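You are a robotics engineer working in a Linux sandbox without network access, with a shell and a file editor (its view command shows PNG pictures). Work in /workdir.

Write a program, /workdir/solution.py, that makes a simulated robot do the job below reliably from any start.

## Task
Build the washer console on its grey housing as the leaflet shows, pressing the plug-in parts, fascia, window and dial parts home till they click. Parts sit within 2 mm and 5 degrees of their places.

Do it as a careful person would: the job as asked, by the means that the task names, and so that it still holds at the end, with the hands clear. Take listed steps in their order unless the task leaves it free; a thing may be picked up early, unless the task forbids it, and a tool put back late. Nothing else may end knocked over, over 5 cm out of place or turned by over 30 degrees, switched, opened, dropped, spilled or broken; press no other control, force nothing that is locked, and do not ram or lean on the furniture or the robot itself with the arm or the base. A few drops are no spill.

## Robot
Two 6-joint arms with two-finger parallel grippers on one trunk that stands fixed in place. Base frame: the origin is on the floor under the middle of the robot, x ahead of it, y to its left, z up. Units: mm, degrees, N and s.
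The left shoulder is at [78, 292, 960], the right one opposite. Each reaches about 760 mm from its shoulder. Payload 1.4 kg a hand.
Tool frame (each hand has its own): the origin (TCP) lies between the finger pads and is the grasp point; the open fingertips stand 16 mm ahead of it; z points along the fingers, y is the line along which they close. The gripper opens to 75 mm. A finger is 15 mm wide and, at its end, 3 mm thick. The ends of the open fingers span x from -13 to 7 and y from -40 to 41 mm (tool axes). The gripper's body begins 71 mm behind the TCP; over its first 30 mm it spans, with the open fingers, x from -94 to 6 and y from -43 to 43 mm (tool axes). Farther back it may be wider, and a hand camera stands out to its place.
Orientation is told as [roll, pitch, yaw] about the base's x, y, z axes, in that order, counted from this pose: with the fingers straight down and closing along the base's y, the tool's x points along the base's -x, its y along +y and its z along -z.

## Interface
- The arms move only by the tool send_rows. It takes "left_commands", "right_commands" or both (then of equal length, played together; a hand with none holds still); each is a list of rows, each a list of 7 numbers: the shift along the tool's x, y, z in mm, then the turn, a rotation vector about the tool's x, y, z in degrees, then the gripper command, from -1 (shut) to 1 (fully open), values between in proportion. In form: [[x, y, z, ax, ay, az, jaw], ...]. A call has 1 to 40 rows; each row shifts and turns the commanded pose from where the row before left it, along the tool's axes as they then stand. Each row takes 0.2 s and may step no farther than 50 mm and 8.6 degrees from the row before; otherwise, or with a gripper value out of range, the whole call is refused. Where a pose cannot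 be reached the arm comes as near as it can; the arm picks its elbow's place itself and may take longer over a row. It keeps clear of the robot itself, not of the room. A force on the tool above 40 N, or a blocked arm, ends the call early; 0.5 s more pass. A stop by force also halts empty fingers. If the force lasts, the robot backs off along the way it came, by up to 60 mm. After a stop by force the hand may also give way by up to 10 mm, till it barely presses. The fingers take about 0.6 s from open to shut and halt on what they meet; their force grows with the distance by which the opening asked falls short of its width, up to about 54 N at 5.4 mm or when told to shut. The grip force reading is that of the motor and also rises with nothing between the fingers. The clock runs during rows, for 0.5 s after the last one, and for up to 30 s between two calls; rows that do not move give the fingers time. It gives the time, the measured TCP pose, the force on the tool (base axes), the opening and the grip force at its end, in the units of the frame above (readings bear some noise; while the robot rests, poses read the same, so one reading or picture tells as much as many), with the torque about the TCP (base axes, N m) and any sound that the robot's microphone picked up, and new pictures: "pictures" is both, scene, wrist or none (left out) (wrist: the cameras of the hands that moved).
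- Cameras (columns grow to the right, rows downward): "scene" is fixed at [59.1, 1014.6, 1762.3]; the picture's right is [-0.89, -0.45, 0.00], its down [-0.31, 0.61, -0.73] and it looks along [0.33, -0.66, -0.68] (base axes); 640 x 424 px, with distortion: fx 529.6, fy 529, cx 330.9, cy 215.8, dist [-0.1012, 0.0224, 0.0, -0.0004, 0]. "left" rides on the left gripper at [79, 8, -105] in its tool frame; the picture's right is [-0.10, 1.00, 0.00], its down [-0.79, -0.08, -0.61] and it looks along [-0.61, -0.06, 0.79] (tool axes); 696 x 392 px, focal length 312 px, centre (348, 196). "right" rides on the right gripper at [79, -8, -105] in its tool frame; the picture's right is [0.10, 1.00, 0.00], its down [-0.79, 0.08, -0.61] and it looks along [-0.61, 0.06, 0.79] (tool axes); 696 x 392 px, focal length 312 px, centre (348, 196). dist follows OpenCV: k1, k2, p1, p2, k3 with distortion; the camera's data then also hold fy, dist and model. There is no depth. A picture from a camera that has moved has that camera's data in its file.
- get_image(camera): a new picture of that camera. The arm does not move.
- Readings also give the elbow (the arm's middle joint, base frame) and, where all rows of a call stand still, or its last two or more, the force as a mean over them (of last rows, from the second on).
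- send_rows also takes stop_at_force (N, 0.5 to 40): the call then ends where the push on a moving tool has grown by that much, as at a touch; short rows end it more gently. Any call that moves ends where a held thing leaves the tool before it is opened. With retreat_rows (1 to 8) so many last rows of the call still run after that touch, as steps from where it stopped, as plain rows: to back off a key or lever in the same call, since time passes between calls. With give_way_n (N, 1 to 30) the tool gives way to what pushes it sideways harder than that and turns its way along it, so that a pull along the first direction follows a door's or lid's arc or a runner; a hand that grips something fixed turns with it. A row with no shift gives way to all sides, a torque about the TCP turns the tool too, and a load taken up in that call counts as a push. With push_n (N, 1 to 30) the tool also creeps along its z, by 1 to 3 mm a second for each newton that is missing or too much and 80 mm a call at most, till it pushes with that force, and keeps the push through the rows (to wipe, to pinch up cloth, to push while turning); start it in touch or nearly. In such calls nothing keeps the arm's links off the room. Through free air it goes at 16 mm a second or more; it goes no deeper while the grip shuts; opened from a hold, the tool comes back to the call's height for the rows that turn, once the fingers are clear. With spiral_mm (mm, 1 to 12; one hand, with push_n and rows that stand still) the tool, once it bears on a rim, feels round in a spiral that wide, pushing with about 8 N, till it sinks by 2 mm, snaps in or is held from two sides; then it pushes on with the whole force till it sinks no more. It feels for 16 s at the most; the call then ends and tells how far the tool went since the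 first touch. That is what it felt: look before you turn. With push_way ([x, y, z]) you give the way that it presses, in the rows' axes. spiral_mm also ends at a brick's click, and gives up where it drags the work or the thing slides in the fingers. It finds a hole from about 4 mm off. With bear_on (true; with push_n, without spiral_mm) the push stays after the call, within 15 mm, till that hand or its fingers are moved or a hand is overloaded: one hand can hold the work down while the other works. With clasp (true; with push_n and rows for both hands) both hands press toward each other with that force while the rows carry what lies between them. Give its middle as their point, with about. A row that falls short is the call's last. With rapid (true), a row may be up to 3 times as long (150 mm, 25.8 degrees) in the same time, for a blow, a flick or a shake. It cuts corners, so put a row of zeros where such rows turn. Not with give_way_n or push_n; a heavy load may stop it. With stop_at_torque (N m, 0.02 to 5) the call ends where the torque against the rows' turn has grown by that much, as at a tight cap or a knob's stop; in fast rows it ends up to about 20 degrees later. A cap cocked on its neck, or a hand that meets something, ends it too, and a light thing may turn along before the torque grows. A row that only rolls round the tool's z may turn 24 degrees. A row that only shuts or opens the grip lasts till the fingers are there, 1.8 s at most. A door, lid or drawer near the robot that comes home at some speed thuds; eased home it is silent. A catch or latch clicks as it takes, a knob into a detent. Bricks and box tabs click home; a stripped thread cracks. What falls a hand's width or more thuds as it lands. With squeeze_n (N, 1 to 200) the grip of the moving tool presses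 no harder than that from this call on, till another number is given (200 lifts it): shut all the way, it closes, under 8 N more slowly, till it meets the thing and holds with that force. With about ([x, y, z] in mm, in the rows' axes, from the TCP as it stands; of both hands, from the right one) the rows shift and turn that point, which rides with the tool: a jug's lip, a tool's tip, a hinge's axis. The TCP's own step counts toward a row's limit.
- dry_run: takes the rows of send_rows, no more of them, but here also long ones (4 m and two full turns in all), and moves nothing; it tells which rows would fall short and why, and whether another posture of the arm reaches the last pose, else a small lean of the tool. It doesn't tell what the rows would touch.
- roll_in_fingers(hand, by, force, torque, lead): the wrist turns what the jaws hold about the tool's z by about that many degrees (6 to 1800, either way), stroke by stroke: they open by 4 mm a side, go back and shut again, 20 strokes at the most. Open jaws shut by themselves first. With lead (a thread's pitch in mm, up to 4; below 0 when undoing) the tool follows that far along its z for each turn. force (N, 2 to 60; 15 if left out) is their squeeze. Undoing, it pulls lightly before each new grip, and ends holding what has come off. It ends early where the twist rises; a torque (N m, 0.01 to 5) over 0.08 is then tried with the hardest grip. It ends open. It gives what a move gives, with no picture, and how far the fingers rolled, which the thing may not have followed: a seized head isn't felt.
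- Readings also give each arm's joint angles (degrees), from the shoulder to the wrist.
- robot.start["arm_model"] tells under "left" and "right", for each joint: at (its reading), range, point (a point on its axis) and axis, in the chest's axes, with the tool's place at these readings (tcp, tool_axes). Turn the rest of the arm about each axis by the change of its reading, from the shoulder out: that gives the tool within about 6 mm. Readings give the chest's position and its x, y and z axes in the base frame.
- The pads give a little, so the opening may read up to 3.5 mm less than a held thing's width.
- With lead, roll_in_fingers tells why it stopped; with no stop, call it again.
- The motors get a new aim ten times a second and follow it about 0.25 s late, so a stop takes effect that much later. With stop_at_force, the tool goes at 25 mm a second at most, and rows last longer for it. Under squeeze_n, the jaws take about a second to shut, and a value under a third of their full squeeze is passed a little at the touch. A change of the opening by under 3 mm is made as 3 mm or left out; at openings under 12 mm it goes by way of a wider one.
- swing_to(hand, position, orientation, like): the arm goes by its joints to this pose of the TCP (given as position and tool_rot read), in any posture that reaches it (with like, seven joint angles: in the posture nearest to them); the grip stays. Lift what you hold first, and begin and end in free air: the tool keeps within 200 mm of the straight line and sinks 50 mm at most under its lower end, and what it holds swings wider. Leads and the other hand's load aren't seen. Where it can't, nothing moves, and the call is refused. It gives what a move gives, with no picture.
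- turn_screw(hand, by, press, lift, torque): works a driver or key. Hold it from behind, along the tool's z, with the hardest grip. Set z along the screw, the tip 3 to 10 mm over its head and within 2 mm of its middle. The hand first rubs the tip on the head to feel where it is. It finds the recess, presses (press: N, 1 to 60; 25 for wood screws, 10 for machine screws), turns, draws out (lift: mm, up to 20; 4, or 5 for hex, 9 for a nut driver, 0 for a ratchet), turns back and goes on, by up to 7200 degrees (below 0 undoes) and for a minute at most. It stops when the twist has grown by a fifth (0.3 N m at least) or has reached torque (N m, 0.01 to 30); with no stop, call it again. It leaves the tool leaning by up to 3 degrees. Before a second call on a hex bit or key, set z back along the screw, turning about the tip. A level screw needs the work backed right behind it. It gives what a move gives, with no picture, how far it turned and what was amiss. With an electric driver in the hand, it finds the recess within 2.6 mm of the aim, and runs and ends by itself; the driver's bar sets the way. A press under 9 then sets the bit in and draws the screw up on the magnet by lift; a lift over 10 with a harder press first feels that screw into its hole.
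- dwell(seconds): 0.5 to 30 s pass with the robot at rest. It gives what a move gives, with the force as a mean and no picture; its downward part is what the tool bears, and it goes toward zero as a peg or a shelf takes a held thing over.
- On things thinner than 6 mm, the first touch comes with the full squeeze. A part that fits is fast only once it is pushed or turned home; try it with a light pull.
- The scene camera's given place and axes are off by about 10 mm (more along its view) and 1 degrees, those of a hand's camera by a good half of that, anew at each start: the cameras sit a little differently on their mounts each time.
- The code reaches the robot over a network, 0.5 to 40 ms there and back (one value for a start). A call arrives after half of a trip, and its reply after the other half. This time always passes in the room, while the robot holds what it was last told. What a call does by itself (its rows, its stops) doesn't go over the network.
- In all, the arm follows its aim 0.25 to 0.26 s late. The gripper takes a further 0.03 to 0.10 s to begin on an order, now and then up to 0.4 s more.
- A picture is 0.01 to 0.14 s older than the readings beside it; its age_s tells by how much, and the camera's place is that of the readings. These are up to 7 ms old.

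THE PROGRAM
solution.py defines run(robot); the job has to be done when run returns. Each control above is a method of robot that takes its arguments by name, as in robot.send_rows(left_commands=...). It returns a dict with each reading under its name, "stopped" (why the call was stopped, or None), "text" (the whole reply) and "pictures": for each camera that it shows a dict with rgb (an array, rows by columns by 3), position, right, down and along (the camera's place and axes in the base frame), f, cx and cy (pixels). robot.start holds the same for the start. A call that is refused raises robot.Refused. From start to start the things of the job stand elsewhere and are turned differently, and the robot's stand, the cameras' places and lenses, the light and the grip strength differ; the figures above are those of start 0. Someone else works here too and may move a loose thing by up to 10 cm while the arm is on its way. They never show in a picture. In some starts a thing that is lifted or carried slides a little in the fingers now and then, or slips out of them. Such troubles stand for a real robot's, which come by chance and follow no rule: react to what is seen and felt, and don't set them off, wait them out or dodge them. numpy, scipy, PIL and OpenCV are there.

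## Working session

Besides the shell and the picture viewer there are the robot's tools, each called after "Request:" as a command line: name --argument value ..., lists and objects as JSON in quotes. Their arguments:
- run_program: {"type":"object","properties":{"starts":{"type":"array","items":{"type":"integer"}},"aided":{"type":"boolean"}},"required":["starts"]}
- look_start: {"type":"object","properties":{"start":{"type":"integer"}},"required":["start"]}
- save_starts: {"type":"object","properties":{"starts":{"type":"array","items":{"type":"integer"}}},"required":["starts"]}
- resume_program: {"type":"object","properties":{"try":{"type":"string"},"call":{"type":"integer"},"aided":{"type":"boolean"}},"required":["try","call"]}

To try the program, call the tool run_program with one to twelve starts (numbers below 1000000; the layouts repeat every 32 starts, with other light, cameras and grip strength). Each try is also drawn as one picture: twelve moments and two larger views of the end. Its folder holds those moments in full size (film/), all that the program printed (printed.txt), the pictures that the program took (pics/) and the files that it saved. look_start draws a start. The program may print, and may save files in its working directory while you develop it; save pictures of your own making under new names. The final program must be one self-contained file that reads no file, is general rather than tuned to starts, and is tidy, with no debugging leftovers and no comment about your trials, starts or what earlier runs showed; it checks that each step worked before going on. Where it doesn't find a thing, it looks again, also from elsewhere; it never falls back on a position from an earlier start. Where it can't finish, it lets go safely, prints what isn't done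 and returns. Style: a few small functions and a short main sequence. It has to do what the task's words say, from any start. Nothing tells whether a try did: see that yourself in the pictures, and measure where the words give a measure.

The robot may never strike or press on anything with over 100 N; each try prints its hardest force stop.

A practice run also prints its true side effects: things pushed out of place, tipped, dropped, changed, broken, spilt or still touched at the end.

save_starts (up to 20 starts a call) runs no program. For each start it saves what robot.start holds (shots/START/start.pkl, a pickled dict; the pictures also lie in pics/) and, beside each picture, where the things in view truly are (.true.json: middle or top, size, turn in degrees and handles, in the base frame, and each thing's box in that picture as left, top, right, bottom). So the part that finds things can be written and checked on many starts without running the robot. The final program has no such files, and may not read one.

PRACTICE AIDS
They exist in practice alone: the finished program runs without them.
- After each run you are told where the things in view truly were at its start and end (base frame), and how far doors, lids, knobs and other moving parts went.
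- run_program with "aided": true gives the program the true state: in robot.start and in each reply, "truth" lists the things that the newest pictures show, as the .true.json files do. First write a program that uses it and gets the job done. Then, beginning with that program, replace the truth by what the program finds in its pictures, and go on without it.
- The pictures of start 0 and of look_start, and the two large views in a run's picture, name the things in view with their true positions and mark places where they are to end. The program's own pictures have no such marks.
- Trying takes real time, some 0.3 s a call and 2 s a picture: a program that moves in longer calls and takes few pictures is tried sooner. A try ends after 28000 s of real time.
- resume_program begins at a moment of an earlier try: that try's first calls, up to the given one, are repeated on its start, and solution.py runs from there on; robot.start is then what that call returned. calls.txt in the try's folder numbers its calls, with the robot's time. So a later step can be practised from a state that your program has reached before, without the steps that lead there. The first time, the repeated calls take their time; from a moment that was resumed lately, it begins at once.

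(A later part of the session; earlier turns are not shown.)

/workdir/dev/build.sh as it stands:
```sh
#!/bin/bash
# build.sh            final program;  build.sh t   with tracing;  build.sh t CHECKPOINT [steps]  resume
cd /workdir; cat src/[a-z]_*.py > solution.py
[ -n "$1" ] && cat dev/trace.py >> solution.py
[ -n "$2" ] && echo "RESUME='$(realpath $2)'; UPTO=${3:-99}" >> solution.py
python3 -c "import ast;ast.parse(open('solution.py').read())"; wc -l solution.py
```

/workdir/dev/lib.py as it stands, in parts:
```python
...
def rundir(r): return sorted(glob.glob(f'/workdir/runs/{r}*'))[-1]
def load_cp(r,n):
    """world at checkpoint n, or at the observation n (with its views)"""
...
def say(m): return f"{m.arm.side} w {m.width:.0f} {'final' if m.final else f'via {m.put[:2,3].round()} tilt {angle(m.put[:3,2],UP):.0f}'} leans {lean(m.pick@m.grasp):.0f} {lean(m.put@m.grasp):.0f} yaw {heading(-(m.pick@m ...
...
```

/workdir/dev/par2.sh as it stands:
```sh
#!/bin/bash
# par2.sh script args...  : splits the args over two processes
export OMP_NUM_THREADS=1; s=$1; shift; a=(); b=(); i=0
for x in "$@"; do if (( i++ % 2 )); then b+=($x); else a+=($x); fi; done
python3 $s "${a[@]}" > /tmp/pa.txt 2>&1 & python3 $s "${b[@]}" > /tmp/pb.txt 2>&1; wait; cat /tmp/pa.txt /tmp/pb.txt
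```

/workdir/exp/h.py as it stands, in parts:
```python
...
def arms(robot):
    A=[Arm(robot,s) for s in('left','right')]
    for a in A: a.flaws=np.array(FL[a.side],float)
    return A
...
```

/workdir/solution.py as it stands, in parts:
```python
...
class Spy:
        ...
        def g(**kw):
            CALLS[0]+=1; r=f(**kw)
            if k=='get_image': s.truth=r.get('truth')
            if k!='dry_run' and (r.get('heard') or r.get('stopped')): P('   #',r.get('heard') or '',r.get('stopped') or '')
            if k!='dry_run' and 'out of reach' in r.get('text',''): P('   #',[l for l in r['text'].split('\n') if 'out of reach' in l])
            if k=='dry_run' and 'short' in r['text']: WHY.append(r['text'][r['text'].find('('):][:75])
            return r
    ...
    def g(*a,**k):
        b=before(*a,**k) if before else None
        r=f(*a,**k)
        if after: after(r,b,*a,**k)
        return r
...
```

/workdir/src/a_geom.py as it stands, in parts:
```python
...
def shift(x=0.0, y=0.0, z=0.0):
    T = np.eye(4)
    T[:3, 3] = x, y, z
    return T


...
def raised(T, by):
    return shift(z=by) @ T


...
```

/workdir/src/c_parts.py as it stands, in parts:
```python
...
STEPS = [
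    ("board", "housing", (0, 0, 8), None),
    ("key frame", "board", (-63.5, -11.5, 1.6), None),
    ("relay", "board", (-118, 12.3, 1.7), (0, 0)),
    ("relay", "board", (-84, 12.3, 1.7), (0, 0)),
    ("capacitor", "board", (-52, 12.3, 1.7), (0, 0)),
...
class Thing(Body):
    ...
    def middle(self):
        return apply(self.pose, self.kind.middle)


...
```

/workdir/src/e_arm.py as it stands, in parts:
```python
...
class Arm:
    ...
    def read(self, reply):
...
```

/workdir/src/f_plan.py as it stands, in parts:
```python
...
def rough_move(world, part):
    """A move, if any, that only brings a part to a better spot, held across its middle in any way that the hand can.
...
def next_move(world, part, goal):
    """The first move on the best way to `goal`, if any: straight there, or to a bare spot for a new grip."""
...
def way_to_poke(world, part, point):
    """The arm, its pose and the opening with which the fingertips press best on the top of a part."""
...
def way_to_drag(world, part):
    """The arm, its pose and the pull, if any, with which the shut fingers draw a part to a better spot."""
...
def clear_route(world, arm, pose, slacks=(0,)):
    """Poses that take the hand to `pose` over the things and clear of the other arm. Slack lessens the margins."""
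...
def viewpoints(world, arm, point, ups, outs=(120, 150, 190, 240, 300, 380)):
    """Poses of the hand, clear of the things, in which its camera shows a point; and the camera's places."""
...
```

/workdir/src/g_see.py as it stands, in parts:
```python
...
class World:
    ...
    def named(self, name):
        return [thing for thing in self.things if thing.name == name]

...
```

```bash
cd /workdir; cat src/j_look.py src/k_work.py
```

```text
# ---------------------------------------------------------------- looking over the table

NAMES = [step[0] for step in STEPS] + ["housing", "plug tray", "dial tray", "board rest", "leaflet", "bin"]
WHOLE, NOWHERE = ((170, -720), (1060, 720)), np.eye(4)
# The left hand's poses, mirrored for the right: the arm's heading, how far out, height, yaw and lean.
SURVEY = [(0, 200, 900, 0, -20), (0, 280, 950, -30, 0), (20, 440, 900, -90, -20), (-20, 440, 900, -60, 0),
          (-35, 330, 860, 0, 40), (-20, 440, 1000, 30, 20), (0, 360, 950, 30, 0), (0, 360, 950, 90, -20),
          (-20, 360, 950, 90, -20)]


def survey(world):
    """Looks over the table with both hands, calibrates the arms by what they see, and finds the things."""
    views = [arm.look(fresh=False) for arm in world.arms]
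    for arm in world.arms[::-1]:
        park(world, arm)
    for arm in world.arms:
        arm.jaw = NARROW
        for way, out, z, yaw, leaning in SURVEY:
            pose = turn(2, way * arm.sign) @ hand_pose((out, 0, z), yaw * arm.sign, leaning)
            with contextlib.suppress(Trouble):
                travel(world, arm, shift(60, 300 * arm.sign) @ pose)
                views.append(arm.look())
        park(world, arm)
        find_mount(arm, [view for view in views if view.arm is arm])
    align(world.arms, views)
    for large in (True, False):
        map_table(world, [Scan(view, []) for view in views])
        look_for(world, [name for name in NAMES if KINDS[name].large == large], views)
        adjust(world, views)
    if unknown(world):
        look_for(world, unknown(world), sweep(world))
    world.things += [Thing(name, NOWHERE) for name in unknown(world)]
    taken_soon = Relief([thing for thing in world.things if thing.kind.grips and thing.name != "board"]).top
    world.bare |= world.table & (widened(np.uint8(taken_soon > TABLE), 14) > 0)


def look_around(world, point, up, count=3):
    """Views of a point from about `up` above it and from different sides, by the nearer of the free hands."""
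    views = []
    for arm in sorted(world.arms, key=lambda arm: -arm.sign * point[1]):
        if views or arm.held:
            continue
        poses, eyes = viewpoints(world, arm, point, (up, up + 50), (60, 110, 160, 220, 300, 380))
        sights, arm.jaw = unit(eyes - point), NARROW
        worth = sights[:, 2] ** 0.5 / length(eyes - point)
        for _ in range(count + 3):
            if len(views) == count or not worth.any():
                break
            best = worth.argmax()
            worth *= np.minimum(length(sights - sights[best]) / 0.9, 1)
            with contextlib.suppress(Trouble):
                travel(world, arm, poses[best])
                observe(world, [arm])
                views.append(arm.view)
    return views


def sweep(world):
    """Close views of the whole table."""
    return [view for y in (-480, -290, -100, 100, 290, 480) for x in (280, 470, 660)
            for view in look_around(world, np.array([x, y, TABLE]), 200, 1)]


def look_for(world, names, views):
    """Searches some views for things that are not known yet."""
    if views:
        search(world, [Scan(view, world.things) for view in views], names, WHOLE)


def unknown(world):
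    """The names of the parts that haven't been found."""
    wanted = collections.Counter(NAMES[:len(STEPS) + 1])
    return list((wanted - collections.Counter(thing.name for thing in world.things)).elements())


def topmost(world, thing):
    """The large thing that shows best of a thing and what is built onto it."""
    large = [each for each in world.group(thing) if each is thing or each.kind.bulk > 5000]
    return max(large, key=lambda each: each.middle()[2])


def as_one(group):
    """A single thing with the shape of a thing and all that is built onto it."""
    base = group[0]
    solids = [solid.moved(apply(inv(base.pose), each.pose[:3, 3])) for each in group for solid in each.solids]
    return Thing(base.name, base.pose, Kind(solids, base.kind.colour) if group[1:] else base.kind, base.fallen)


def sightings(world, thing, known, views, area):
    """Scores and things, the best first: where in an area the views may show a thing, or where it was last."""
    if not views:
        return []
    scans = [Scan(view, known) for view in views]
    fits = [(refined(scans, thing, known, expected=0.7), thing)] if any(in_sight(view, thing) for view in views) else []
    if fits and may_lean(fits[0][0], thing, known):
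        fits.append(best_lean(scans, thing, known, expected=0.6))
    for by_colour in (True, False):
        if all(score < (FOUND + 0.1 if thing.kind.large or not by_colour else 1) for score, _ in fits):
            fits += fits_in(world, scans, [thing], area, by_colour, True)
    return sorted((pair for pair in fits if pair[0] > 0), key=lambda pair: -pair[0])


def find_again(world, thing):
    """Finds a thing anew, with all that is built onto it.

    It looks where the thing was, then farther off, then over the whole table, then closely at likely places.
    """
    group, views = world.group(thing), []
    known, radius = [other for other in world.things if other not in group], thing.kind.radius
    spots = [(thing.middle(), 140, 30), (thing.middle(), 240, 160), (None, 0, 0)]
    for spot, up, reach in spots:
        views += look_around(world, spot, up + radius / 2) if up else sweep(world)
        area = spot[:2] + np.array([[-1], [1]]) * (reach + radius) if up else WHOLE
        fits = sightings(world, as_one(group), known, views, area)
        if fits and fits[0][0] > FOUND:
            move = fits[0][1].pose @ inv(thing.pose)
            thing.alarms *= length(fits[0][1].pose[:3, 3] - thing.pose[:3, 3]) < 3
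            for each in group:
                each.pose = move @ each.pose
            return
        for _, guess in fits if not up else ():
            if len(spots) < 9 and all(length(guess.middle() - other) > 30 for other, _, _ in spots[3:]):
                spots.append((guess.middle(), 140, 30))
    raise Lost(f"the {thing.name} can't be found")


def check_there(world, arm, thing):
    """Looks at a loose thing, and gives up on it if it is not where it was."""
    outlines = observe(world, [arm])
    shown, edges = sum(len(each.local) for each in outlines if each.body is thing) > 25, support(outlines, thing)
    share = explained([Scan(arm.view, [other for other in world.things if other is not thing])], thing)
    gone = shown and edges + max(share, edges / 2) < 0.7 * 0.8 ** thing.alarms
    if gone or thing.kind.long and thing.alarms < 2 and slid(outlines, thing):
        thing.alarms += 1
        raise Trouble(f"the {thing.name} has moved")


def check_load(world, eyes):
    """Looks at what the first of the arms holds, and finds it anew if it has slid in the fingers."""
    arm, part = eyes[0], eyes[0].held
    outlines = observe(world, eyes, (0, -4, 4) if eyes[1:] else (0,))
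    tool, swing = arm.tool(), min(12, 250 / part.kind.radius)
    guesses = [tool @ shift(5 * x, 0, 5 * z) @ turn(1, swing * pitch) @ arm.in_hand
               for x, z, pitch in itertools.product((0, -1, 1), repeat=3)]
    before, corners = part.pose, part.corners()
    best_guess(world, eyes, part, guesses, GRIP_DOUBT * [2, 1, 2, 1, 2, 1], tool)
    plain = length(arm.view.project(part.corners()) - arm.view.project(corners)).max() > 3
    if 1.5 < length(part.corners() - corners).max() < (99 if plain else 5.5):
        arm.in_hand = inv(tool) @ part.pose
        return observe(world, eyes)
    part.pose = before
    return outlines


def misfit(part, place):
    """How far a part's foot is beside its place and above it, at the worst."""
    foot = part.kind.foot
    off = apply(inv(place) @ part.pose, foot) - foot
    return np.array([length(off[:, :2].mean(0) if part.kind.turns == ROUND else off[:, :2]).max(), off[:, 2].max()])


# ---------------------------------------------------------------- handling the parts

SQUEEZE = 30
ASIDE = [(0, 0), (0, 0), (1.2, 0), (-1.2, 0), (0, 1.2), (0, -1.2)]


def check_reach(world, arm, pose):
    """Asks the robot whether the arm can get to a pose."""
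    if not arm.can_follow(clear_route(world, arm, raised(pose, 40)) + [pose]):
        arm.setbacks.append((pose, 3))
        raise Trouble("a pose is out of reach")


def take(world, part, move):
    """Grips a part and lifts it."""
    arm, part.pose = move.arm, move.pick
    arm.grip(move.width + 9)
    travel(world, arm, raised(part.pose @ move.grasp, 40))
    check_there(world, arm, part)
    check_reach(world, arm, part.pose @ move.grasp)
    check_reach(world, arm, move.put @ move.grasp)
    arm.settle(raised(part.pose @ move.grasp, 14), within=1.5)
    check_there(world, arm, part)
    arm.settle(part.pose @ move.grasp, size=0.8)
    arm.grip(0, squeeze_n=SQUEEZE)
    if not 0.75 * move.width - 1 < arm.width < move.width + 3:
        arm.grip(move.width + 9)
        raise Trouble(f"the {part.name} is not in the fingers")
    arm.held, arm.in_hand, arm.gripped = part, inv(arm.tool()) @ part.pose, arm.width
    arm.in_hand[1, 3] -= (arm.in_hand @ move.grasp)[1, 3]
    arm.move([raised(arm.tool(), 35)], step=12)
    observe(world, [arm])


def carry(world, arm, pose):
    travel(world, arm, pose @ inv(arm.in_hand))


def let_go(arm, gap):
    """Opens the fingers by `gap` and lifts them clear."""
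    arm.held = None
    arm.grip(arm.width + gap)
    arm.ease(raised(arm.tool(), 10), 0.4)
    arm.move([raised(arm.tool(), 22)], step=12)


def set_down(world, arm, pose):
    """Stands the held part on the table."""
    part = arm.held
    carry(world, arm, raised(pose, 25))
    check_load(world, [arm])
    if not has_room(world, arm, raised(pose, 2)):
        pose = standing(part)
    arm.settle(raised(pose, 8) @ inv(arm.in_hand), within=1.5)
    observe(world, [arm])
    arm.ease(raised(pose, -1.5) @ inv(arm.in_hand), 0.6)
    part.pose = standing(part)
    let_go(arm, 9)


def call_watcher(world, arm, place):
    """Brings the other hand to where it can watch the work. Gives the arms that look on."""
    other = world.other(arm)
    other.jaw = NARROW
    for pose in watch_poses(world, other, arm, place)[:4]:
        with contextlib.suppress(Trouble):
            travel(world, other, pose)
            return [arm, other]
    return [arm]


def line_up(world, eyes, place, within):
    """Holds the part at `place()` till the pictures no longer change where the hand has to be."""
    arm = eyes[0]
    for _ in range(4):
        before = arm.as_told(place() @ inv(arm.in_hand))
        arm.settle(place() @ inv(arm.in_hand), within, tries=2)
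        observe(world, eyes)
        if length((arm.as_told(place() @ inv(arm.in_hand)) - before)[:2, 3]) < within:
            return


def lower(arm, place, high, low):
    """Lowers the held part with a small shake, which helps it to find its way in."""
    steps = int(high - low)
    levels = np.r_[np.linspace(high, low, steps), low, low, low]
    arm.shake([raised(place, level) @ inv(arm.in_hand) for level in levels], [0.5] * steps + [0.35, 0.2, 0])


def check_housing(world, eyes, outlines):
    """Finds the housing anew, and gives up on the move, if the pictures don't show it where it was."""
    housing = world.named("housing")[0]
    top = topmost(world, housing)
    if support(outlines, top) < 0.15 or housing.alarms < 2 and slid(outlines, top):
        housing.alarms += 1
        for arm in eyes[::-1]:
            park(world, arm)
        find_again(world, housing)
        raise Trouble("the housing has moved")


def is_in_mouth(part, place):
    beside, above = misfit(part, place)
    return beside < 2 and above < part.kind.entry + 1.5


def press_home(arm, place, point):
    """Presses the held part into its place. A flat one that doesn't click is left there, for the fingertips."""
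    part, flat = arm.held, arm.held.kind.loose > 0
    if not arm.press(place @ inv(arm.in_hand), apply(place, (*point, 0)), 24 if flat else 31) and flat:
        part.pose = raised(place, 1.5)
        let_go(arm, 5)
        raise Trouble(f"the {part.name} lies in its seat but has not clicked")


def fit_in(world, arm, host, seat, clicks):
    """Puts the held part into its seat on `host`, and presses it till it clicks if it is of that kind."""
    part, kind, heard, eyes = arm.held, arm.held.kind, arm.clicks, [arm]
    high = headroom(world.relief(part), kind, host.pose @ seat)
    carry(world, arm, raised(host.pose @ seat, high))
    for number, aside in enumerate(ASIDE):
        if len(eyes) == 1:
            eyes = call_watcher(world, arm, host.pose @ seat)
        check_housing(world, eyes, check_load(world, eyes))
        if not has_room(world, arm, raised(host.pose @ seat, kind.loose)):
            raise Trouble(f"the {part.name} has slid too far in the fingers")
        if not number and high > kind.entry + 25:
            line_up(world, eyes, lambda: raised(host.pose @ seat, high - 10), 2)
        line_up(world, eyes, lambda: raised(host.pose @ shift(*aside) @ seat, kind.entry + 3.5), 0.8)
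        lower(arm, host.pose @ shift(*aside) @ seat, kind.entry + 3.5, kind.loose - 3)
        observe(world, eyes)
        if not clicks and misfit(part, host.pose @ seat)[1] < (2.2 if kind.radius > 100 else 4 + kind.loose / 3):
            return eyes
        if clicks and arm.clicks == heard and is_in_mouth(part, host.pose @ seat):
            park(world, world.other(arm))
            eyes = [arm]
            press_home(arm, host.pose @ seat, clicks)
        if clicks and arm.clicks > heard:
            return eyes
        arm.ease(raised(host.pose @ seat, kind.entry + 8) @ inv(arm.in_hand), 0.5)
    raise Trouble(f"the {part.name} does not go in")


def poke(world, part, point):
    """Presses with the fingertips on a part that lies in the mouth of its seat. Gives whether it clicked."""
    arm, tool, opening = way_to_poke(world, part, point)
    hold = inv(part.pose) @ tool
    arm.grip(opening)
    travel(world, arm, raised(tool, 30))
    observe(world, [arm])
    arm.settle(raised(part.pose @ hold, 8))
    observe(world, [arm])
    arm.ease(raised(part.pose @ hold, -1), 0.5)
    clicked = arm.press(raised(part.pose @ hold, -2), apply(part.pose, (*point, part.kind.height)))
    arm.move([raised(arm.tool(), 30)], step=10)
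    return clicked


def drag(world, part, arm, tool, pull):
    """Lays the shut fingers on a part that can't be gripped where it lies, and draws it along."""
    hold = inv(part.pose) @ tool
    arm.grip(6)
    travel(world, arm, raised(tool, 30))
    check_there(world, arm, part)
    arm.setbacks.append((tool, 0.4))
    arm.settle(raised(part.pose @ hold, 10), within=1.5, size=0.6)
    check_there(world, arm, part)
    arm.ease(raised(part.pose @ hold, -1), 0.4)
    way = [shift(*pull * share) @ part.pose @ hold for share in (0, *np.linspace(0, 1, 8), 1, 1)]
    forces = [1] + [2.5] * 8 + [1, 0]
    part.pose = shift(*pull) @ part.pose
    arm.send([arm.pressing(pose, apply(pose, (0, 0, 16)), force) for pose, force in zip(way, forces)], step=4)
    arm.move([raised(way[-1], 35)], step=10)


def is_seated(world, eyes, part):
    """Whether a part that doesn't click has gone all the way down to its place."""
    place = inv(part.host.pose) @ part.pose
    observe(world, eyes)
    guesses = [raised(part.pose, height) for height in (0, 4, 8, 12)]
    doubt = np.r_[1, 1, 1.5, np.full(3, 40 / part.kind.radius)]
    edges = best_guess(world, eyes, part, guesses, doubt, shift(*part.middle()))
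    return edges > 0.2 and misfit(part, part.host.pose @ place)[1] < 2 + part.kind.loose / 3


def put_aside(world, arm):
    """Stands the held part on a bare spot near by, as it lies in the fingers; failing that, on what is under it."""
    part, relief = arm.held, world.relief(arm.held)
    puts = places_aside(world, relief, part)
    cost = awkwardness(arm, relief, raised(puts, 2) @ inv(arm.in_hand), round(arm.width) + 6)
    cost += length(puts[:, :3, 3] - part.pose[:3, 3]) / 300 + length(puts[:, :3, 0] - part.pose[:3, 0])
    for _ in range(5):
        if np.isfinite(cost.min(initial=np.inf)):
            put = puts[cost.argmin()]
            cost[length(puts[:, :3, 3] - put[:3, 3]) < 60] = np.inf
            with contextlib.suppress(Trouble):
                return set_down(world, arm, put)
    arm.ease(resting(relief, part) @ inv(arm.in_hand), 0.4)
    let_go(arm, 9)


def recover(world):
    """Lifts the hands clear, and puts down what they still hold."""
    for arm in world.arms:
        with contextlib.suppress(Trouble):
            arm.send([arm.aim] * 5)
        with contextlib.suppress(Trouble):
            if arm.has_lost_load():
                part, arm.held = arm.held, None
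                part.pose, part.fallen = resting(world.relief(part), part), True
                arm.grip(arm.gripped + 4)
            if arm.tool()[2, 3] < TABLE + 90:
                arm.move([raised(arm.tool(), 30)], step=10)
    for arm in world.arms:
        if arm.held:
            with contextlib.suppress(Trouble):
                put_aside(world, arm)


def locate(world, part):
    """Takes a fresh look at a loose part, and one more if it had moved."""
    before = part.middle()
    find_again(world, part)
    if length(part.middle() - before) > 20:
        find_again(world, part)


def carry_out(world, part, move, host=None, clicks=None):
    """Makes one move with a part. Gives whether it is built in then."""
    arm, heard = move.arm, move.arm.clicks
    seat = inv(host.pose) @ raised(move.put, -part.kind.loose) if move.final else None
    try:
        take(world, part, move)
        if not move.final:
            set_down(world, arm, move.put)
            return False
        eyes = fit_in(world, arm, host, seat, clicks)
    except Trouble:
        if not (clicks and move.final and arm.clicks > heard):
            arm.setbacks.append(((move.put if arm.held else move.pick) @ move.grasp, 0.4))
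            raise
    part.pose, part.host = host.pose @ seat, host
    with contextlib.suppress(Trouble):
        let_go(arm, 5)
        if not clicks and not is_seated(world, eyes, part):
            part.host = None
        park(world, world.other(arm))
    return part.host is host


def lies_at(part, place):
    """Whether a loose part lies in the mouth of its place, in any of the turns in which it looks the same."""
    return any(is_in_mouth(part, place @ turn(2, yaw)) for yaw in np.linspace(0, 360, part.kind.turns, endpoint=False))


def clear_beside(world, part):
    """Moves aside the loose part that lies nearest to one that the hands can't get at."""
    gaps = {other: other.distance(part.corners()).min() for other in world.things
            if other.kind.grips and not other.host and other is not part}
    nearest = min(gaps, key=gaps.get, default=None)
    if gaps.get(nearest, np.inf) > 80:
        raise Trouble(f"no way to take the {part.name}")
    find_again(world, nearest)
    if not (move := rough_move(world, nearest)):
        raise Trouble(f"the {nearest.name} is in the way of the {part.name}")
    carry_out(world, nearest, move)


def advance(world, part, host, place, clicks):
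    """Brings a part one move nearer to its place. Gives whether it is built in then."""
    move = next_move(world, part, host.pose @ shift(*place))
    if (not move or move.cost > 6) and (way := way_to_drag(world, part)):
        drag(world, part, *way)
    elif not move:
        clear_beside(world, part)
    else:
        return carry_out(world, part, move, host, clicks)
    return False


def install(world, name, host_name, place, clicks):
    """One step of the leaflet. It begins anew, from a fresh look, whenever something goes wrong."""
    part = min((thing for thing in world.named(name) if not thing.host), key=lambda thing: abs(thing.middle()[0] - 250))
    host, why, poked = world.named(host_name)[0], f"the {name} does not stay in its place", False
    for _ in range(14):
        try:
            if any(arm.held for arm in world.arms):
                raise Trouble(why)
            locate(world, part)
            if world.group(host) == [host] and not host.host:
                find_again(world, host)
            poked = clicks and not poked and lies_at(part, host.pose @ shift(*place))
            if poke(world, part, clicks) if poked else advance(world, part, host, place, clicks):
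                part.pose, part.host = host.pose @ shift(*place), host
                return
        except (Trouble, ValueError) as trouble:  # a ValueError: a fit or a plan had nothing to go by
            why = str(trouble)
            recover(world)
    raise Lost(why)


def run(robot):
    world, to_do = World(robot), list(STEPS)
    try:
        survey(world)
        lay = world.named("board")[0].middle()
        while to_do:
            install(world, *to_do[0])
            if to_do.pop(0) is STEPS[0] and not world.named("board rest"):
                look_for(world, ["board rest"], look_around(world, lay, 220))
    except (Trouble, Lost, ValueError) as trouble:
        print(f"Stopped: {trouble}. Not built in: {', '.join(step[0] for step in to_do)}.")
        recover(world)
    for arm in world.arms * 2:
        with contextlib.suppress(Trouble):
            park(world, arm)
```

```bash
cd /workdir; cat dev/trace.py dev/lib.py dev/offsurvey.py dev/extra.py dev/pr.sh
```

```text
# ======================= dev only: logging, overlays, checkpoints
import os,pickle,time,resource
T0=time.time()
def angle(a, b): return np.degrees(np.arccos(np.clip(np.dot(a, b), -1, 1)))
def wrap(degrees): return (degrees + 180) % 360 - 180
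Arm.force=property(lambda a:np.array(a.reply[a.side+'_contact_force']) if hasattr(a,'reply') else np.zeros(3))
np.set_printoptions(precision=1,suppress=True,linewidth=200)
CALLS=[0]; SHOT=[0]
LOG=open('log.txt','w'); NOTES=[]
def P(*a): print(f'{CALLS[0]:4d}',*[f'{x:.2f}' if isinstance(x,(float,np.floating)) else x for x in a],flush=True,file=LOG)
class Spy:
    def __init__(s,robot): s.r=robot; s.start=robot.start; s.Refused=robot.Refused; s.truth=None
    def __getattr__(s,k):
        f=getattr(s.r,k)
        def g(**kw):
            CALLS[0]+=1; r=f(**kw)
            if k=='get_image': s.truth=r.get('truth')
            if k!='dry_run' and (r.get('heard') or r.get('stopped')): P('   #',r.get('heard') or '',r.get('stopped') or '')
            if k!='dry_run' and 'out of reach' in r.get('text',''): P('   #',[l for l in r['text'].split('\n') if 'out of reach' in l])
            if k=='dry_run' and 'short' in r['text']: WHY.append(r['text'][r['text'].find('('):][:75])
            return r
        return g
def draw(view,outs,s=2,g=0.7):
    im=cv2.resize((255*(view.rgb.clip(0,255)/255)**g).astype(np.uint8)[:,:,::-1].copy(),None,fx=s,fy=s,interpolation=cv2.INTER_CUBIC)
    for o in outs:
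        if not len(o.local): continue
        o.measure(2); m=o.misses()[0]; at=o.pixels()[0]
        for (x,y),w,e in zip((at+.5)*s-.5,o.weight,m):
            cv2.circle(im,(int(round(x*8)),int(round(y*8))),8,(0,255,0) if w>.2 and abs(e)<.8 else (0,0,255),-1,cv2.LINE_AA,3)
    return im
def wrap_fn(name,after=None,before=None,cls=None):
    f=getattr(cls,name) if cls else globals()[name]
    def g(*a,**k):
        b=before(*a,**k) if before else None
        r=f(*a,**k)
        if after: after(r,b,*a,**k)
        return r
    setattr(cls,name,g) if cls else globals().__setitem__(name,g)
def _obs(outs,b,world,arms,*x):
    os.makedirs('my',exist_ok=True)
    for i,a in enumerate(arms): cv2.imwrite(f'my/{CALLS[0]-len(arms)+1+i:04d}.jpg',draw(a.view,[o for o in outs if o.view is a.view]),[1,80])
    for i,a in enumerate(arms): cv2.imwrite(f'my/{CALLS[0]-len(arms)+1+i:04d}r.jpg',a.view.raw['rgb'][:,:,::-1],[1,95])
    pickle.dump(dict(state(world),views=[(a.side,{k:v for k,v in a.view.raw.items() if k in('f','cx','cy')},a.view.pose,a.view.width) for a in arms]),open(f'my/{CALLS[0]:04d}.pkl','wb'))
    P('      obs',*[f'{x.side[0]} drift {untwist(inv(x.tool_at(x.q,x.play))@x.tool())}'+(f' sup {support(outs,x.held):.2f}' if x.held else '') for x in arms])
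wrap_fn('observe',_obs)
wrap_fn('__init__',lambda r,b,v,pic,*a:setattr(v,'raw',pic),cls=View)
def state(world):
    return dict(n=CALLS[0],things=[(t.name,t.pose,world.things.index(t.host) if t.host else None) for t in world.things],
      arms=[{k:(world.things.index(v) if k=='held' and v else v) for k,v in a.__dict__.items() if k not in('robot','reply','view')} for a in world.arms])
def checkpoint(world,tag):
    st=dict(state(world),bare=np.packbits(world.bare),table=np.packbits(world.table))
    pickle.dump(st,open(f'cp_{st["n"]}.pkl','wb')); P('CHECKPOINT',tag,f'cpu {time.process_time():.0f} real {time.time()-T0:.0f} mem {resource.getrusage(0).ru_maxrss//1024}')
def restore(robot,path):
    st=pickle.load(open(path,'rb')); CALLS[0]=st['n']; w=World.__new__(World)
    w.things=[Thing(n,p,None,n in st.get('fallen',())) for n,p,h in st['things']]; w.bare,w.table=(np.unpackbits(st[k])[:CELLS.prod()].reshape(CELLS).astype(bool) for k in('bare','table'))
    for t,(n,p,h) in zip(w.things,st['things']): t.host=None if h is None else w.things[h]
    w.arms=[]
    for d in st['arms']:
        a=Arm.__new__(Arm); a.__dict__.update(d); a.robot=robot; a.gripped=d.get('gripped',0); a.held=None if d['held'] is None else w.things[d['held']]; w.arms.append(a)
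    return w
def where(t): return f'{t.name} {t.middle().round()} yaw {heading(t.pose[:3,0]):.0f} tilt {angle(t.pose[:3,2],UP):.0f}'
def _tr(self,*a): Exception.__init__(self,*a); NOTES.append(f'{CALLS[0]} {a[0]}') if 'clear way' not in a[0] else 0; P('TROUBLE',*a,*(WHY if 'clear way' in a[0] or 'reach' in a[0] else []))
Trouble.__init__=_tr
wrap_fn('survey',lambda r,b,w:(P('SURVEY unknown',unknown(w),*[where(t) for t in w.things if t.name in('housing','board','fascia')]),checkpoint(w,'survey')))
wrap_fn('install',lambda r,b,w,name,*a:checkpoint(w,'DONE '+name))
wrap_fn('sweep',lambda r,b,w:P('SWEEP',len(r)))
LAST={}
wrap_fn('refined',lambda r,b,s,t,*a,**k:LAST.__setitem__(t.pose.tobytes(),r))
def _fa(r,b,w,t):
    P('  found',where(t),f'moved {length(t.middle()-apply(b,t.kind.middle)):.1f} {angle(b[:3,2],t.pose[:3,2]):.0f} best {max(LAST.values()):.2f}')
wrap_fn('find_again',_fa,lambda w,t:(LAST.clear(),t.pose.copy())[1])
wrap_fn('drag',lambda r,b,w,p,a,t,pull:NOTES.append(f'drag {p.name}'),lambda w,p,a,t,pull:P('DRAG',p.name,a.side,pull,f'lean {lean(t):.0f} roll {t[2,1]:.2f}',apply(t,(0,0,16))-p.middle()))
wrap_fn('next_move',lambda m,b,w,part,goal:P('MOVE none') if not m else P('MOVE',part.name,m.arm.side,f'w {m.width:.0f} cost {m.cost:.1f}','final' if m.final else f'via {m.put[:2,3].round()} tilt {angle(m.put[:3,2],UP):.0f}',f'leans {lean(m.pick@m.grasp):.0f} {lean(m.put@m.grasp):.0f}'))
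wrap_fn('take',lambda r,b,w,part,m:P('  taken w',m.arm.width,'in hand',untwist(m.arm.in_hand@m.grasp)))
wrap_fn('explained',lambda r,b,*a:LAST.__setitem__('e',0) or globals().__setitem__('EXPL',r))
wrap_fn('support',lambda r,b,o,t=None:t and globals().__setitem__('SUP',r))
_check_there=check_there
def check_there(w,a,t):
    b=t.middle(); globals().update(SUP=-1.,EXPL=-1.)
    try: _check_there(w,a,t)
    finally: P('    there edges',SUP,'share',EXPL,'moved',t.middle()-b)
wrap_fn('check_load',lambda r,b,w,e:P('    load',untwist(e[0].in_hand@inv(b)),'sup',support(r,e[0].held),'base',support(r,topmost(w,w.named('housing')[0])),'w',e[0].width),lambda w,e:e[0].in_hand.copy())
wrap_fn('call_watcher',lambda r,b,w,a,pl:P('    watcher',(r[1].tool()@r[1].mount)[:3,3]-pl[:3,3] if len(r)>1 else None))
wrap_fn('line_up',lambda r,b,w,e,pl,x:P('    lined',untwist(inv(pl())@e[0].held.pose)))
_misfit=misfit
def misfit(part,place):
    import sys
    r=_misfit(part,place); c=sys._getframe(1).f_code.co_name
    if c!='check_load' and r[0]<12: P('    misfit',c,r,untwist(inv(place)@part.pose))
    return r
wrap_fn('best_guess',lambda r,b,w,arms,t,g,*a:P('    guess',r,untwist(inv(g[0])@t.pose)))
wrap_fn('pressing',before=lambda a,pose,pt,f:P(f'      press {f}',(a.tool()-pose)[:3,3],a.force),cls=Arm)
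wrap_fn('press',lambda r,b,a,*x:P('    PRESS',r),cls=Arm)
wrap_fn('poke',lambda r,b,w,p,pt:(P('  POKED',r),NOTES.append(f'poke {p.name} {r}')))
wrap_fn('glide',lambda r,b,a,p:P('      glide',a.side[0],(a.told-a.aim)[:3,3],a.force) if length((a.told-a.aim)[:3,3])>12 or length(a.force)>7 else 0,cls=Arm)
wrap_fn('grip',lambda r,b,a,w,**k:P('    shut',a.width) if not w else 0,cls=Arm)
wrap_fn('recover',lambda r,b,w:P('  recovered'))
wrap_fn('put_aside',before=lambda w,a:P('  put aside',a.held.name))
WHY=[]
wrap_fn('route',lambda r,b,a,rel,*st:WHY.append('route' if r else 'none'))
wrap_fn('clear_route',before=lambda w,a,p,*x:(WHY.clear(),WHY.extend([a.tool()[:3,3].round(),p[:3,3].round(),w.other(a).tool()[:3,3].round()])))
_run=run
RESUME=None
def run(robot):
    spy=Spy(robot)
    try: _run(spy) if not RESUME else _resume(spy)
    finally: print(f'cpu {time.process_time():.0f} real {time.time()-T0:.0f} mem {resource.getrusage(0).ru_maxrss//1024};','; '.join(NOTES)[-700:])
def _resume(spy):
    w=restore(spy,RESUME)
    for step in STEPS[sum(t.host is not None for t in w.things):][:UPTO]: install(w,*step)
    for a in w.arms: park(w,a)
import glob,pickle,sys,os,time
for f in sorted(glob.glob('/workdir/src/[a-z]_*.py')): exec(compile(open(f).read(),f,'exec'))
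exec(open('/workdir/dev/extra.py').read())
sys.path.insert(0,'/workdir'); from mont import mont
np.set_printoptions(precision=2,suppress=True,linewidth=170)
def things1():
    N=['board','housing','fascia','key frame','red key','blue key','grey key','grey key','grey key','green key','light ring','buzzer','relay','relay','capacitor','display','rotor','knob','bezel','cap','window','plug tray','dial tray']
    T=[Thing(n,p) for n,p in zip(N,pickle.load(open('/workdir/dev/ob1.pkl','rb'))+pickle.load(open('/workdir/dev/ob2.pkl','rb')))]
    T[15].pose=shift(502,404,740)@turn(2,-46)@KINDS['display'].rests[0]
    T[16].pose=raised(T[16].pose,740-T[16].corners()[:,2].min())
    return T+[Thing('leaflet',shift(690,30,740)@turn(2,-90)),Thing('bin',shift(740,470,740)@turn(2,-90))]
def draw(view,outs,s=2,g=0.7):
    im=cv2.resize((255*(view.rgb.clip(0,255)/255)**g).astype(np.uint8)[:,:,::-1].copy(),None,fx=s,fy=s,interpolation=cv2.INTER_CUBIC)
    for o in outs:
        if not len(o.local): continue
        o.measure(2); m=o.misses()[0]; at=o.pixels()[0]
        for (x,y),w,e in zip((at+.5)*s-.5,o.weight,m):
            cv2.circle(im,(int(round(x*8)),int(round(y*8))),8,(0,255,0) if w>.2 and abs(e)<.8 else (0,0,255),-1,cv2.LINE_AA,3)
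    return im
class Fake:
    def __init__(s,n): s.start=pickle.load(open(f'/workdir/shots/{n}/start.pkl','rb'))
ALIAS={'console housing':'housing','circuit board':'board','console fascia':'fascia','film capacitor':'capacitor','time display':'display','selector rotor':'rotor','display window':'window','dial bezel':'bezel','programme grip':'knob','centre cap':'cap','trim holder':'dial tray','parts holder':'plug tray'}
def truths(st,L):
    out={}
    for l in [st]+L:
        for t in l.get('truth') or []: out[t['name'],tuple(t['centre'])]=dict(t,kind=ALIAS.get(t['name'],t['name'].replace(' push','')))
    return list(out.values())
LOGS={int(f.split('start')[1].split('/')[0]):f for f in sorted(glob.glob('/workdir/runs/03[12]*/log.pkl'))}
def load_survey(n):
    st,L=pickle.load(open(LOGS[n],'rb')); w=World(type('R',(),dict(start=st))); V=[]; first={}
    for l in [dict(side=a.side,pic=st['pictures'][a.side],q=a.q,play=0,width=a.width) for a in w.arms]+L:
        v=View(l['pic']); v.arm=w.arms[l['side']=='right']; v.q,v.play,v.width=l['q'],l['play'],l['width']; v.arm.place(v); V.append(v)
    return w,V,truths(st,L)
def ortho(V,z=745,s=1.,box=(150,-620,900,620)):
    x0,y0,x1,y1=box; P=np.stack(np.meshgrid(np.arange(y1,y0,-1/s),np.arange(x1,x0,-1/s))[::-1]+(0,) if 0 else [*np.meshgrid(np.arange(y1,y0,-1/s),np.arange(x1,x0,-1/s))[::-1]],-1); P=np.dstack([P,np.full(P.shape[:2],z)])
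    acc=np.zeros(P.shape); W=np.zeros(P.shape[:2])+1e-9
    for v in V:
        px=np.stack(np.meshgrid(np.arange(0,696,4),np.arange(0,392,4)),-1); hid=cast(v.carried(),v.pose[:3,3],v.rays(px.reshape(-1,2)))[2].reshape(px.shape[:2])>=0
        hid=cv2.dilate(hid.astype(np.float32),np.ones((7,7))); p=v.project(P); d=P-v.pose[:3,3]
        w=v.shows(p)*(d@v.pose[:3,2]>30)*(1-sample(hid,p/4))*(np.abs(d[...,2])/length(d)**2*300)**4; acc+=w[...,None]*sample(v.rgb,p); W+=w
    return np.ascontiguousarray((acc/W[...,None]).clip(0,255).astype(np.uint8)[:,:,::-1])
VERBOSE=0
def check(w,T):
    out=[];E=[]
    for t in T:
        c=[x for x in w.things if x.name==t['kind']]
        if not c: out.append(f"MISSING {t['kind']}"); continue
        x=min(c,key=lambda x:length(x.middle()-t['centre'])); e=x.middle()-t['centre']; E.append(e)
    E=np.array(E); med=np.median(E,0)
    for t in T:
        c=[x for x in w.things if x.name==t['kind']]
        if not c: continue
        x=min(c,key=lambda x:length(x.middle()-t['centre'])); e=x.middle()-t['centre']; tilt=angle(x.pose[:3,2],UP)
        dy=wrap(heading(x.pose[:3,0])-t['yaw']); dy=0 if x.kind.turns>2 else wrap(dy*x.kind.turns)/x.kind.turns
        if length(e-med)>3.5 or abs(tilt-t['tilt'])>6 or (abs(dy)>5 and abs(x.pose[2,0])<.5): out.append(f"{t['kind']} {e} tilt {tilt:.0f}/{t['tilt']} yaw {dy:.0f}")
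    print('  median',med,'sd',np.median(np.abs(E-med),0)*1.48,*out,sep=' | ')
def load_state(n,tag):
    w,V,T=load_survey(n); th,fl=pickle.load(open(f'/workdir/dev/{tag}{n}.pkl','rb')); w.things=[Thing(*x) for x in th]
    for a,f in zip(w.arms,fl): a.flaws,a.mount=f
    for v in V: v.arm.place(v)
    return w,V,T
def save_state(w,n,tag): pickle.dump(([(x.name,x.pose) for x in w.things],[(a.flaws,a.mount) for a in w.arms]),open(f'/workdir/dev/{tag}{n}.pkl','wb'))
def errs(w,T):
    return ' '.join(f"{t['kind']} {(x.middle()-t['centre']).round(1)} {wrap(2*(heading(x.pose[:3,0])-t['yaw']))/2:.1f}" for t in T for x in w.named(t['kind']) if x.kind.radius>60)
def against(w,n):
    G=[Thing(*x) for x in pickle.load(open(f'/workdir/dev/gt{n}.pkl','rb'))[0]]; out=[]
    for g in G:
        c=w.named(g.name)
        if not c: out.append('MISSING '+g.name); continue
        x=min(c,key=lambda x:length(x.middle()-g.middle())); e=x.middle()-g.middle(); a=angle(x.pose[:3,2],g.pose[:3,2]); b=angle(x.pose[:3,0],g.pose[:3,0]); b=0 if g.kind.turns>2 else min(b,180-b) if g.kind.turns==2 else b
        if length(e)>3+30*g.kind.rough or a>8 or b>8: out.append(f'{g.name} {e} {a:.0f} {b:.0f}')
    print('  ',*out,'| low:',[(x.name,round(float(x.score),2)) for x in w.things if x.score<.38],sep=' ; ')
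def rundir(r): return sorted(glob.glob(f'/workdir/runs/{r}*'))[-1]
def load_cp(r,n):
    """world at checkpoint n, or at the observation n (with its views)"""
    d=rundir(r); cps=sorted(int(f.split('cp_')[1][:-4]) for f in glob.glob(d+'/cp_*.pkl')); st=pickle.load(open(f'{d}/cp_{max([c for c in cps if c<=n] or cps[:1])}.pkl','rb'))
    if os.path.exists(f'{d}/my/{n:04d}.pkl'): st.update(pickle.load(open(f'{d}/my/{n:04d}.pkl','rb')))
    w=World.__new__(World); w.things=[Thing(n_,p) for n_,p,h in st['things']]; w.bare,w.table=(np.unpackbits(st[k])[:CELLS.prod()].reshape(CELLS).astype(bool) for k in('bare','table'))
    for t,(n_,p,h) in zip(w.things,st['things']): t.host=None if h is None else w.things[h]
    w.arms=[]
    for x in st['arms']:
        a=Arm.__new__(Arm); a.__dict__.update(x); a.held=None if x['held'] is None else w.things[x['held']]; w.arms.append(a)
    for i,(side,pic,pose,width) in enumerate(st.get('views',[])):
        a=w.arms[side=='right']; a.view=v=View(dict(pic,rgb=cv2.imread(f"{d}/my/{n-len(st['views'])+1+i:04d}r.jpg")[:,:,::-1]),pose); v.arm=a; v.riders=[Body(finger_solids(width)+PALM[:1],inv(a.mount))]; w.view=v
    return w
def where(t): return f'{t.name} {t.middle().round()} yaw {heading(t.pose[:3,0]):.0f} tilt {angle(t.pose[:3,2],UP):.0f}'
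def say(m): return f"{m.arm.side} w {m.width:.0f} {'final' if m.final else f'via {m.put[:2,3].round()} tilt {angle(m.put[:3,2],UP):.0f}'} leans {lean(m.pick@m.grasp):.0f} {lean(m.put@m.grasp):.0f} yaw {heading(-(m.pick@m.grasp)[:3,0]):.0f}"
def replay(run,n):
    """world at observation n, with arm.look giving the recorded views"""
    w=load_cp(run,n); st=pickle.load(open(f'{rundir(run)}/my/{n:04d}.pkl','rb')); eyes=[w.arms[s=='right'] for s,*_ in st['views']]
    for a in eyes:
        v=a.view; v.q,v.play,v.width=a.q,a.play,a.width
        a.look=(lambda a:lambda:(a.place(a.view),a.view)[1])(a)
    return w,eyes
import json
def run_survey(run):
    """world and views of the survey of a recorded run (before any fitting), and the world that the run made of it"""
    d=rundir(run); n=int(d.split('start')[1]); st=pickle.load(open(f'/workdir/shots/{n}/start.pkl','rb')); w=World(type('R',(),dict(start=st)))
    ref=load_cp(run,62); V=[]
    def pic(f):
        p=json.load(open(f[:-4]+'.json')); p['rgb']=cv2.imread(f)[:,:,::-1]; return p
    for a in w.arms:
        v=View(st['pictures'][a.side]); v.arm,v.q,v.play,v.width=a,a.q,0,a.width; a.place(v); V.append(v)
    for a,r in zip(w.arms,ref.arms):
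        M=inv(a.told)@told_pose(st['pictures'][a.side]); fs=sorted((f for f in glob.glob(d+f'/pics/*_{a.side}.png')),key=lambda f:int(os.path.basename(f).split('_')[0]))[1:10]
        last=-50
        for f in fs:
            p=pic(f); v=View(p); v.arm,v.q,v.width=a,joints(a.sign,told_pose(p)@inv(M)),r.width
            v.play=float(np.clip(last-v.q[0],-PLAY,PLAY)); last=v.q[0]; a.place(v); V.append(v)
    return w,V,ref
def calibrated(run):
    """as run_survey, with the run's own calibration"""
    w,V,ref=run_survey(run)
    for a,r in zip(w.arms,ref.arms): a.flaws,a.mount=r.flaws.copy(),r.mount.copy()
    for v in V: v.arm.place(v)
    return w,V,ref
def offline_survey(w,V):
    for a in w.arms: find_mount(a,[v for v in V if v.arm is a])
    align(w.arms,V)
    find_things(w,V)
def find_things(world,views):
    for large in (True, False):
        map_table(world, [Scan(view, []) for view in views])
        search(world, [Scan(view, world.things) for view in views], [name for name in NAMES if KINDS[name].large == large], WHOLE)
        adjust(world, views)
exec(open('/workdir/dev/lib.py').read())
_r=refined
def refined(scans,thing,*a,**k):
    thing.score=_r(scans,thing,*a,**k); return thing.score
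for run in sys.argv[1:]:
    w,V,ref=run_survey(run); t0=time.process_time(); offline_survey(w,V); out=[]
    for g in ref.things:
        c=w.named(g.name)
        if not c: out.append('MISSING '+g.name); continue
        x=min(c,key=lambda x:length(x.middle()-g.middle())); e=x.middle()-g.middle(); a=angle(x.pose[:3,2],g.pose[:3,2])
        if not g.kind.rough and (length(e)>4 or a>10): out.append(f'{g.name} {x.middle().round()} off {e.round()} {a:.0f}')
    print(run,*out,'low:'+str([(x.name,round(float(x.score),2)) for x in w.things if x.score<.36]),where(w.named('bin')[0]),f'{time.process_time()-t0:.0f}s',sep=' | ',flush=True)
    save_state(w,run,'off')
def angle(a, b): return np.degrees(np.arccos(np.clip(np.dot(a, b), -1, 1)))
def wrap(degrees): return (degrees + 180) % 360 - 180
#!/bin/bash
# pr.sh RUN [exclude regex]
d=$(ls -d /workdir/runs/$1* | tail -1); grep -v -E "${2:-  obs|  press }" $(ls $d/log.txt $d/printed.txt 2>/dev/null | head -1) | uniq -c | sed -E 's/^ +1 //; s/ +/ /g; s/\[ /[/g; s/\.([] ])/\1/g' | cut -c1-200
```

```bash
cd /workdir; ls shots | tr '\n' ' '; ls -d runs/05[68]*; dev/par2.sh dev/offsurvey.py 056_start122 056_start118
```

```text
0 1 10 104 105 106 107 108 109 11 110 111 112 113 114 115 116 118 12 120 122 13 14 15 16 17 18 19 2 20 21 22 23 24 25 26 27 28 29 3 30 31 4 5 6 7 8 9 runs/056_start116
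runs/056_start118
runs/056_start120
runs/056_start122
runs/058_start117
runs/058_start119
runs/058_start121
runs/058_start123
056_start122 | window [ 480. -188.  754.] off [-226. -699.   10.] 2 | low:[('fascia', 0.36), ('board', 0.33), ('rotor', 0.36), ('window', 0.33)] | bin [791. 573. 802.] yaw 2 tilt 0 | 82s
056_start118 | window [ 563. -241.  755.] off [-143. -702.   10.] 2 | low:[('cap', 0.31)] | bin [788. 518. 802.] yaw 1 tilt 0 | 84s
```

```bash
cd /workdir; cat > dev/cmp.py <<'E'
import sys,glob,pickle,os
src=sys.argv[1]
s=open('/workdir/dev/lib.py').read().replace("/workdir/src/",src+"/")
exec(s)
out=[]
for run in ('058_start117','058_start121'):
    d=rundir(run); cps=sorted(int(f.split('cp_')[1][:-4]) for f in glob.glob(d+'/cp_*.pkl'))
    for k in (0,2,6,16,17):
        w=load_cp(run,cps[k]); 
        for a in w.arms: a.can_follow=lambda p:True
        name,host,place,cl=STEPS[k]; part=[t for t in w.named(name) if not t.host][0]; H=w.named(host)[0]
        m=next_move(w,part,H.pose@shift(*place)); r=rough_move(w,part); g=way_to_drag(w,part); p=way_to_poke(w,part,(0,0)) if cl else None
        v=viewpoints(w,w.arms[0],part.middle(),(140,190))[0]
        try: path=np.array(clear_route(w,m.arm,raised(m.pick@m.grasp,40))).sum()
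        except Trouble: path=None
        print(run,name,say(m),round(float(m.cost),3),'|',r and say(r),'|',g and (g[0].side,g[1].sum().round(2),g[2].round()),'|',p and (p[0].side,p[1].sum().round(2),p[2]),len(v),v.sum().round(1),path and round(path,1),flush=True)
E
export OMP_NUM_THREADS=1; ls dev/src4; (python3 dev/cmp.py /workdir/src > /tmp/c1.txt 2>&1 &  python3 dev/cmp.py /workdir/dev/src4 > /tmp/c2.txt 2>&1; wait); diff /tmp/c1.txt /tmp/c2.txt && echo same; cat /tmp/c1.txt
```

```text
a_geom.py
b_solid.py
c_parts.py
d_view.py
e_arm.py
f_plan.py
g_see.py
h_calib.py
i_find.py
j_look.py
k_work.py
same
058_start117 board left w 22 final leans 15 15 yaw 2 0.029 | left w 18 via [380. 498.] tilt 0 leans 25 25 yaw -88 | None | None 1489 2006990.2 20043.6
058_start117 relay left w 19 via [356. 372.] tilt 0 leans 50 40 yaw -120 0.627 | left w 19 via [440. 242.] tilt 90 leans 5 5 yaw -120 | ('left', np.float64(1074.96), array([ -0., -70.,   0.])) | ('left', np.float64(1086.81), 5) 1057 1291969.8 7618.1
058_start117 display left w 24 final leans 23 0 yaw 113 0.953 | left w 50 via [442. 250.] tilt 23 leans 13 13 yaw 23 | ('left', np.float64(1766.63), array([-63., -31.,   0.])) | ('left', np.float64(1748.93), 14) 1634 2803158.3 21270.2
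Traceback (most recent call last):
  File "/workdir/dev/cmp.py", line 14, in <module>
    try: path=np.array(clear_route(w,m.arm,raised(m.pick@m.grasp,40))).sum()
                                     ^^^^^
AttributeError: 'NoneType' object has no attribute 'arm'
```

```bash
cd /workdir; dev/pr.sh 058_start117 | grep -v "clear way" | grep -A22 "DONE fascia" | head -50; dev/pr.sh 058_start117 | grep CHECKP | wc -l
```

```text
1068 CHECKPOINT DONE fascia cpu 452 real 1766 mem 623
1080 found window [586 -201 755] yaw 96 tilt 0 moved 7.1 2 best 0.52
1080 MOVE window right w 58 cost 0.4 via [452 -24] tilt 0 leans 15 15
1084 there edges 0.60 share 0.66 moved [1.5 0.5 -0.3]
1090 there edges 0.61 share 0.66 moved [0.3 -0.1 -0.4]
1094 shut 56.90
1096 taken w 56.90 in hand [0.9 0 1.2 0.1 2.2 0.1]
1099 guess 0.54 [-0 -0.1 0 0.4 -0 0.1]
1099 load [0.6 0.1 0 0 -0.7 -0.3] sup 0.54 base 0.84 w 56.90
1117 found window [451 -24 744] yaw -90 tilt 0 moved 1.2 0 best 0.47
1117 MOVE window left w 58 cost 0.1 final leans 20 20
1123 there edges 0.73 share 0.85 moved [0.1 0 -0 ]
1131 there edges 0.53 share 0.84 moved [-0.1 -0 -0 ]
1135 shut 56.90
1137 taken w 56.90 in hand [0 -0 0.9 0 0 -0.1]
1141 watcher [0.6 -301.5 118.9]
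1143 guess 0.74 [-0 0 0 0 0 0]
1143 load [0.1 0 -0.1 -0.1 0 -0.1] sup 0.74 base 0.74 w 56.90
1147 lined [0.1 0.1 -2.9 3 0.2 0.4]
1150 misfit is_in_mouth [0.2 2.6] [0 0.1 2.3 -1 -0.2 -0.2]
1157 PRESS False
1160 TROUBLE the window lies in its seat but has not clicked
1163 recovered
21
```

```bash
cd /workdir; dev/build.sh t; cp solution.py dev/sol_059.py; cp -r src dev/src5
```

```text
2357 solution.py
```

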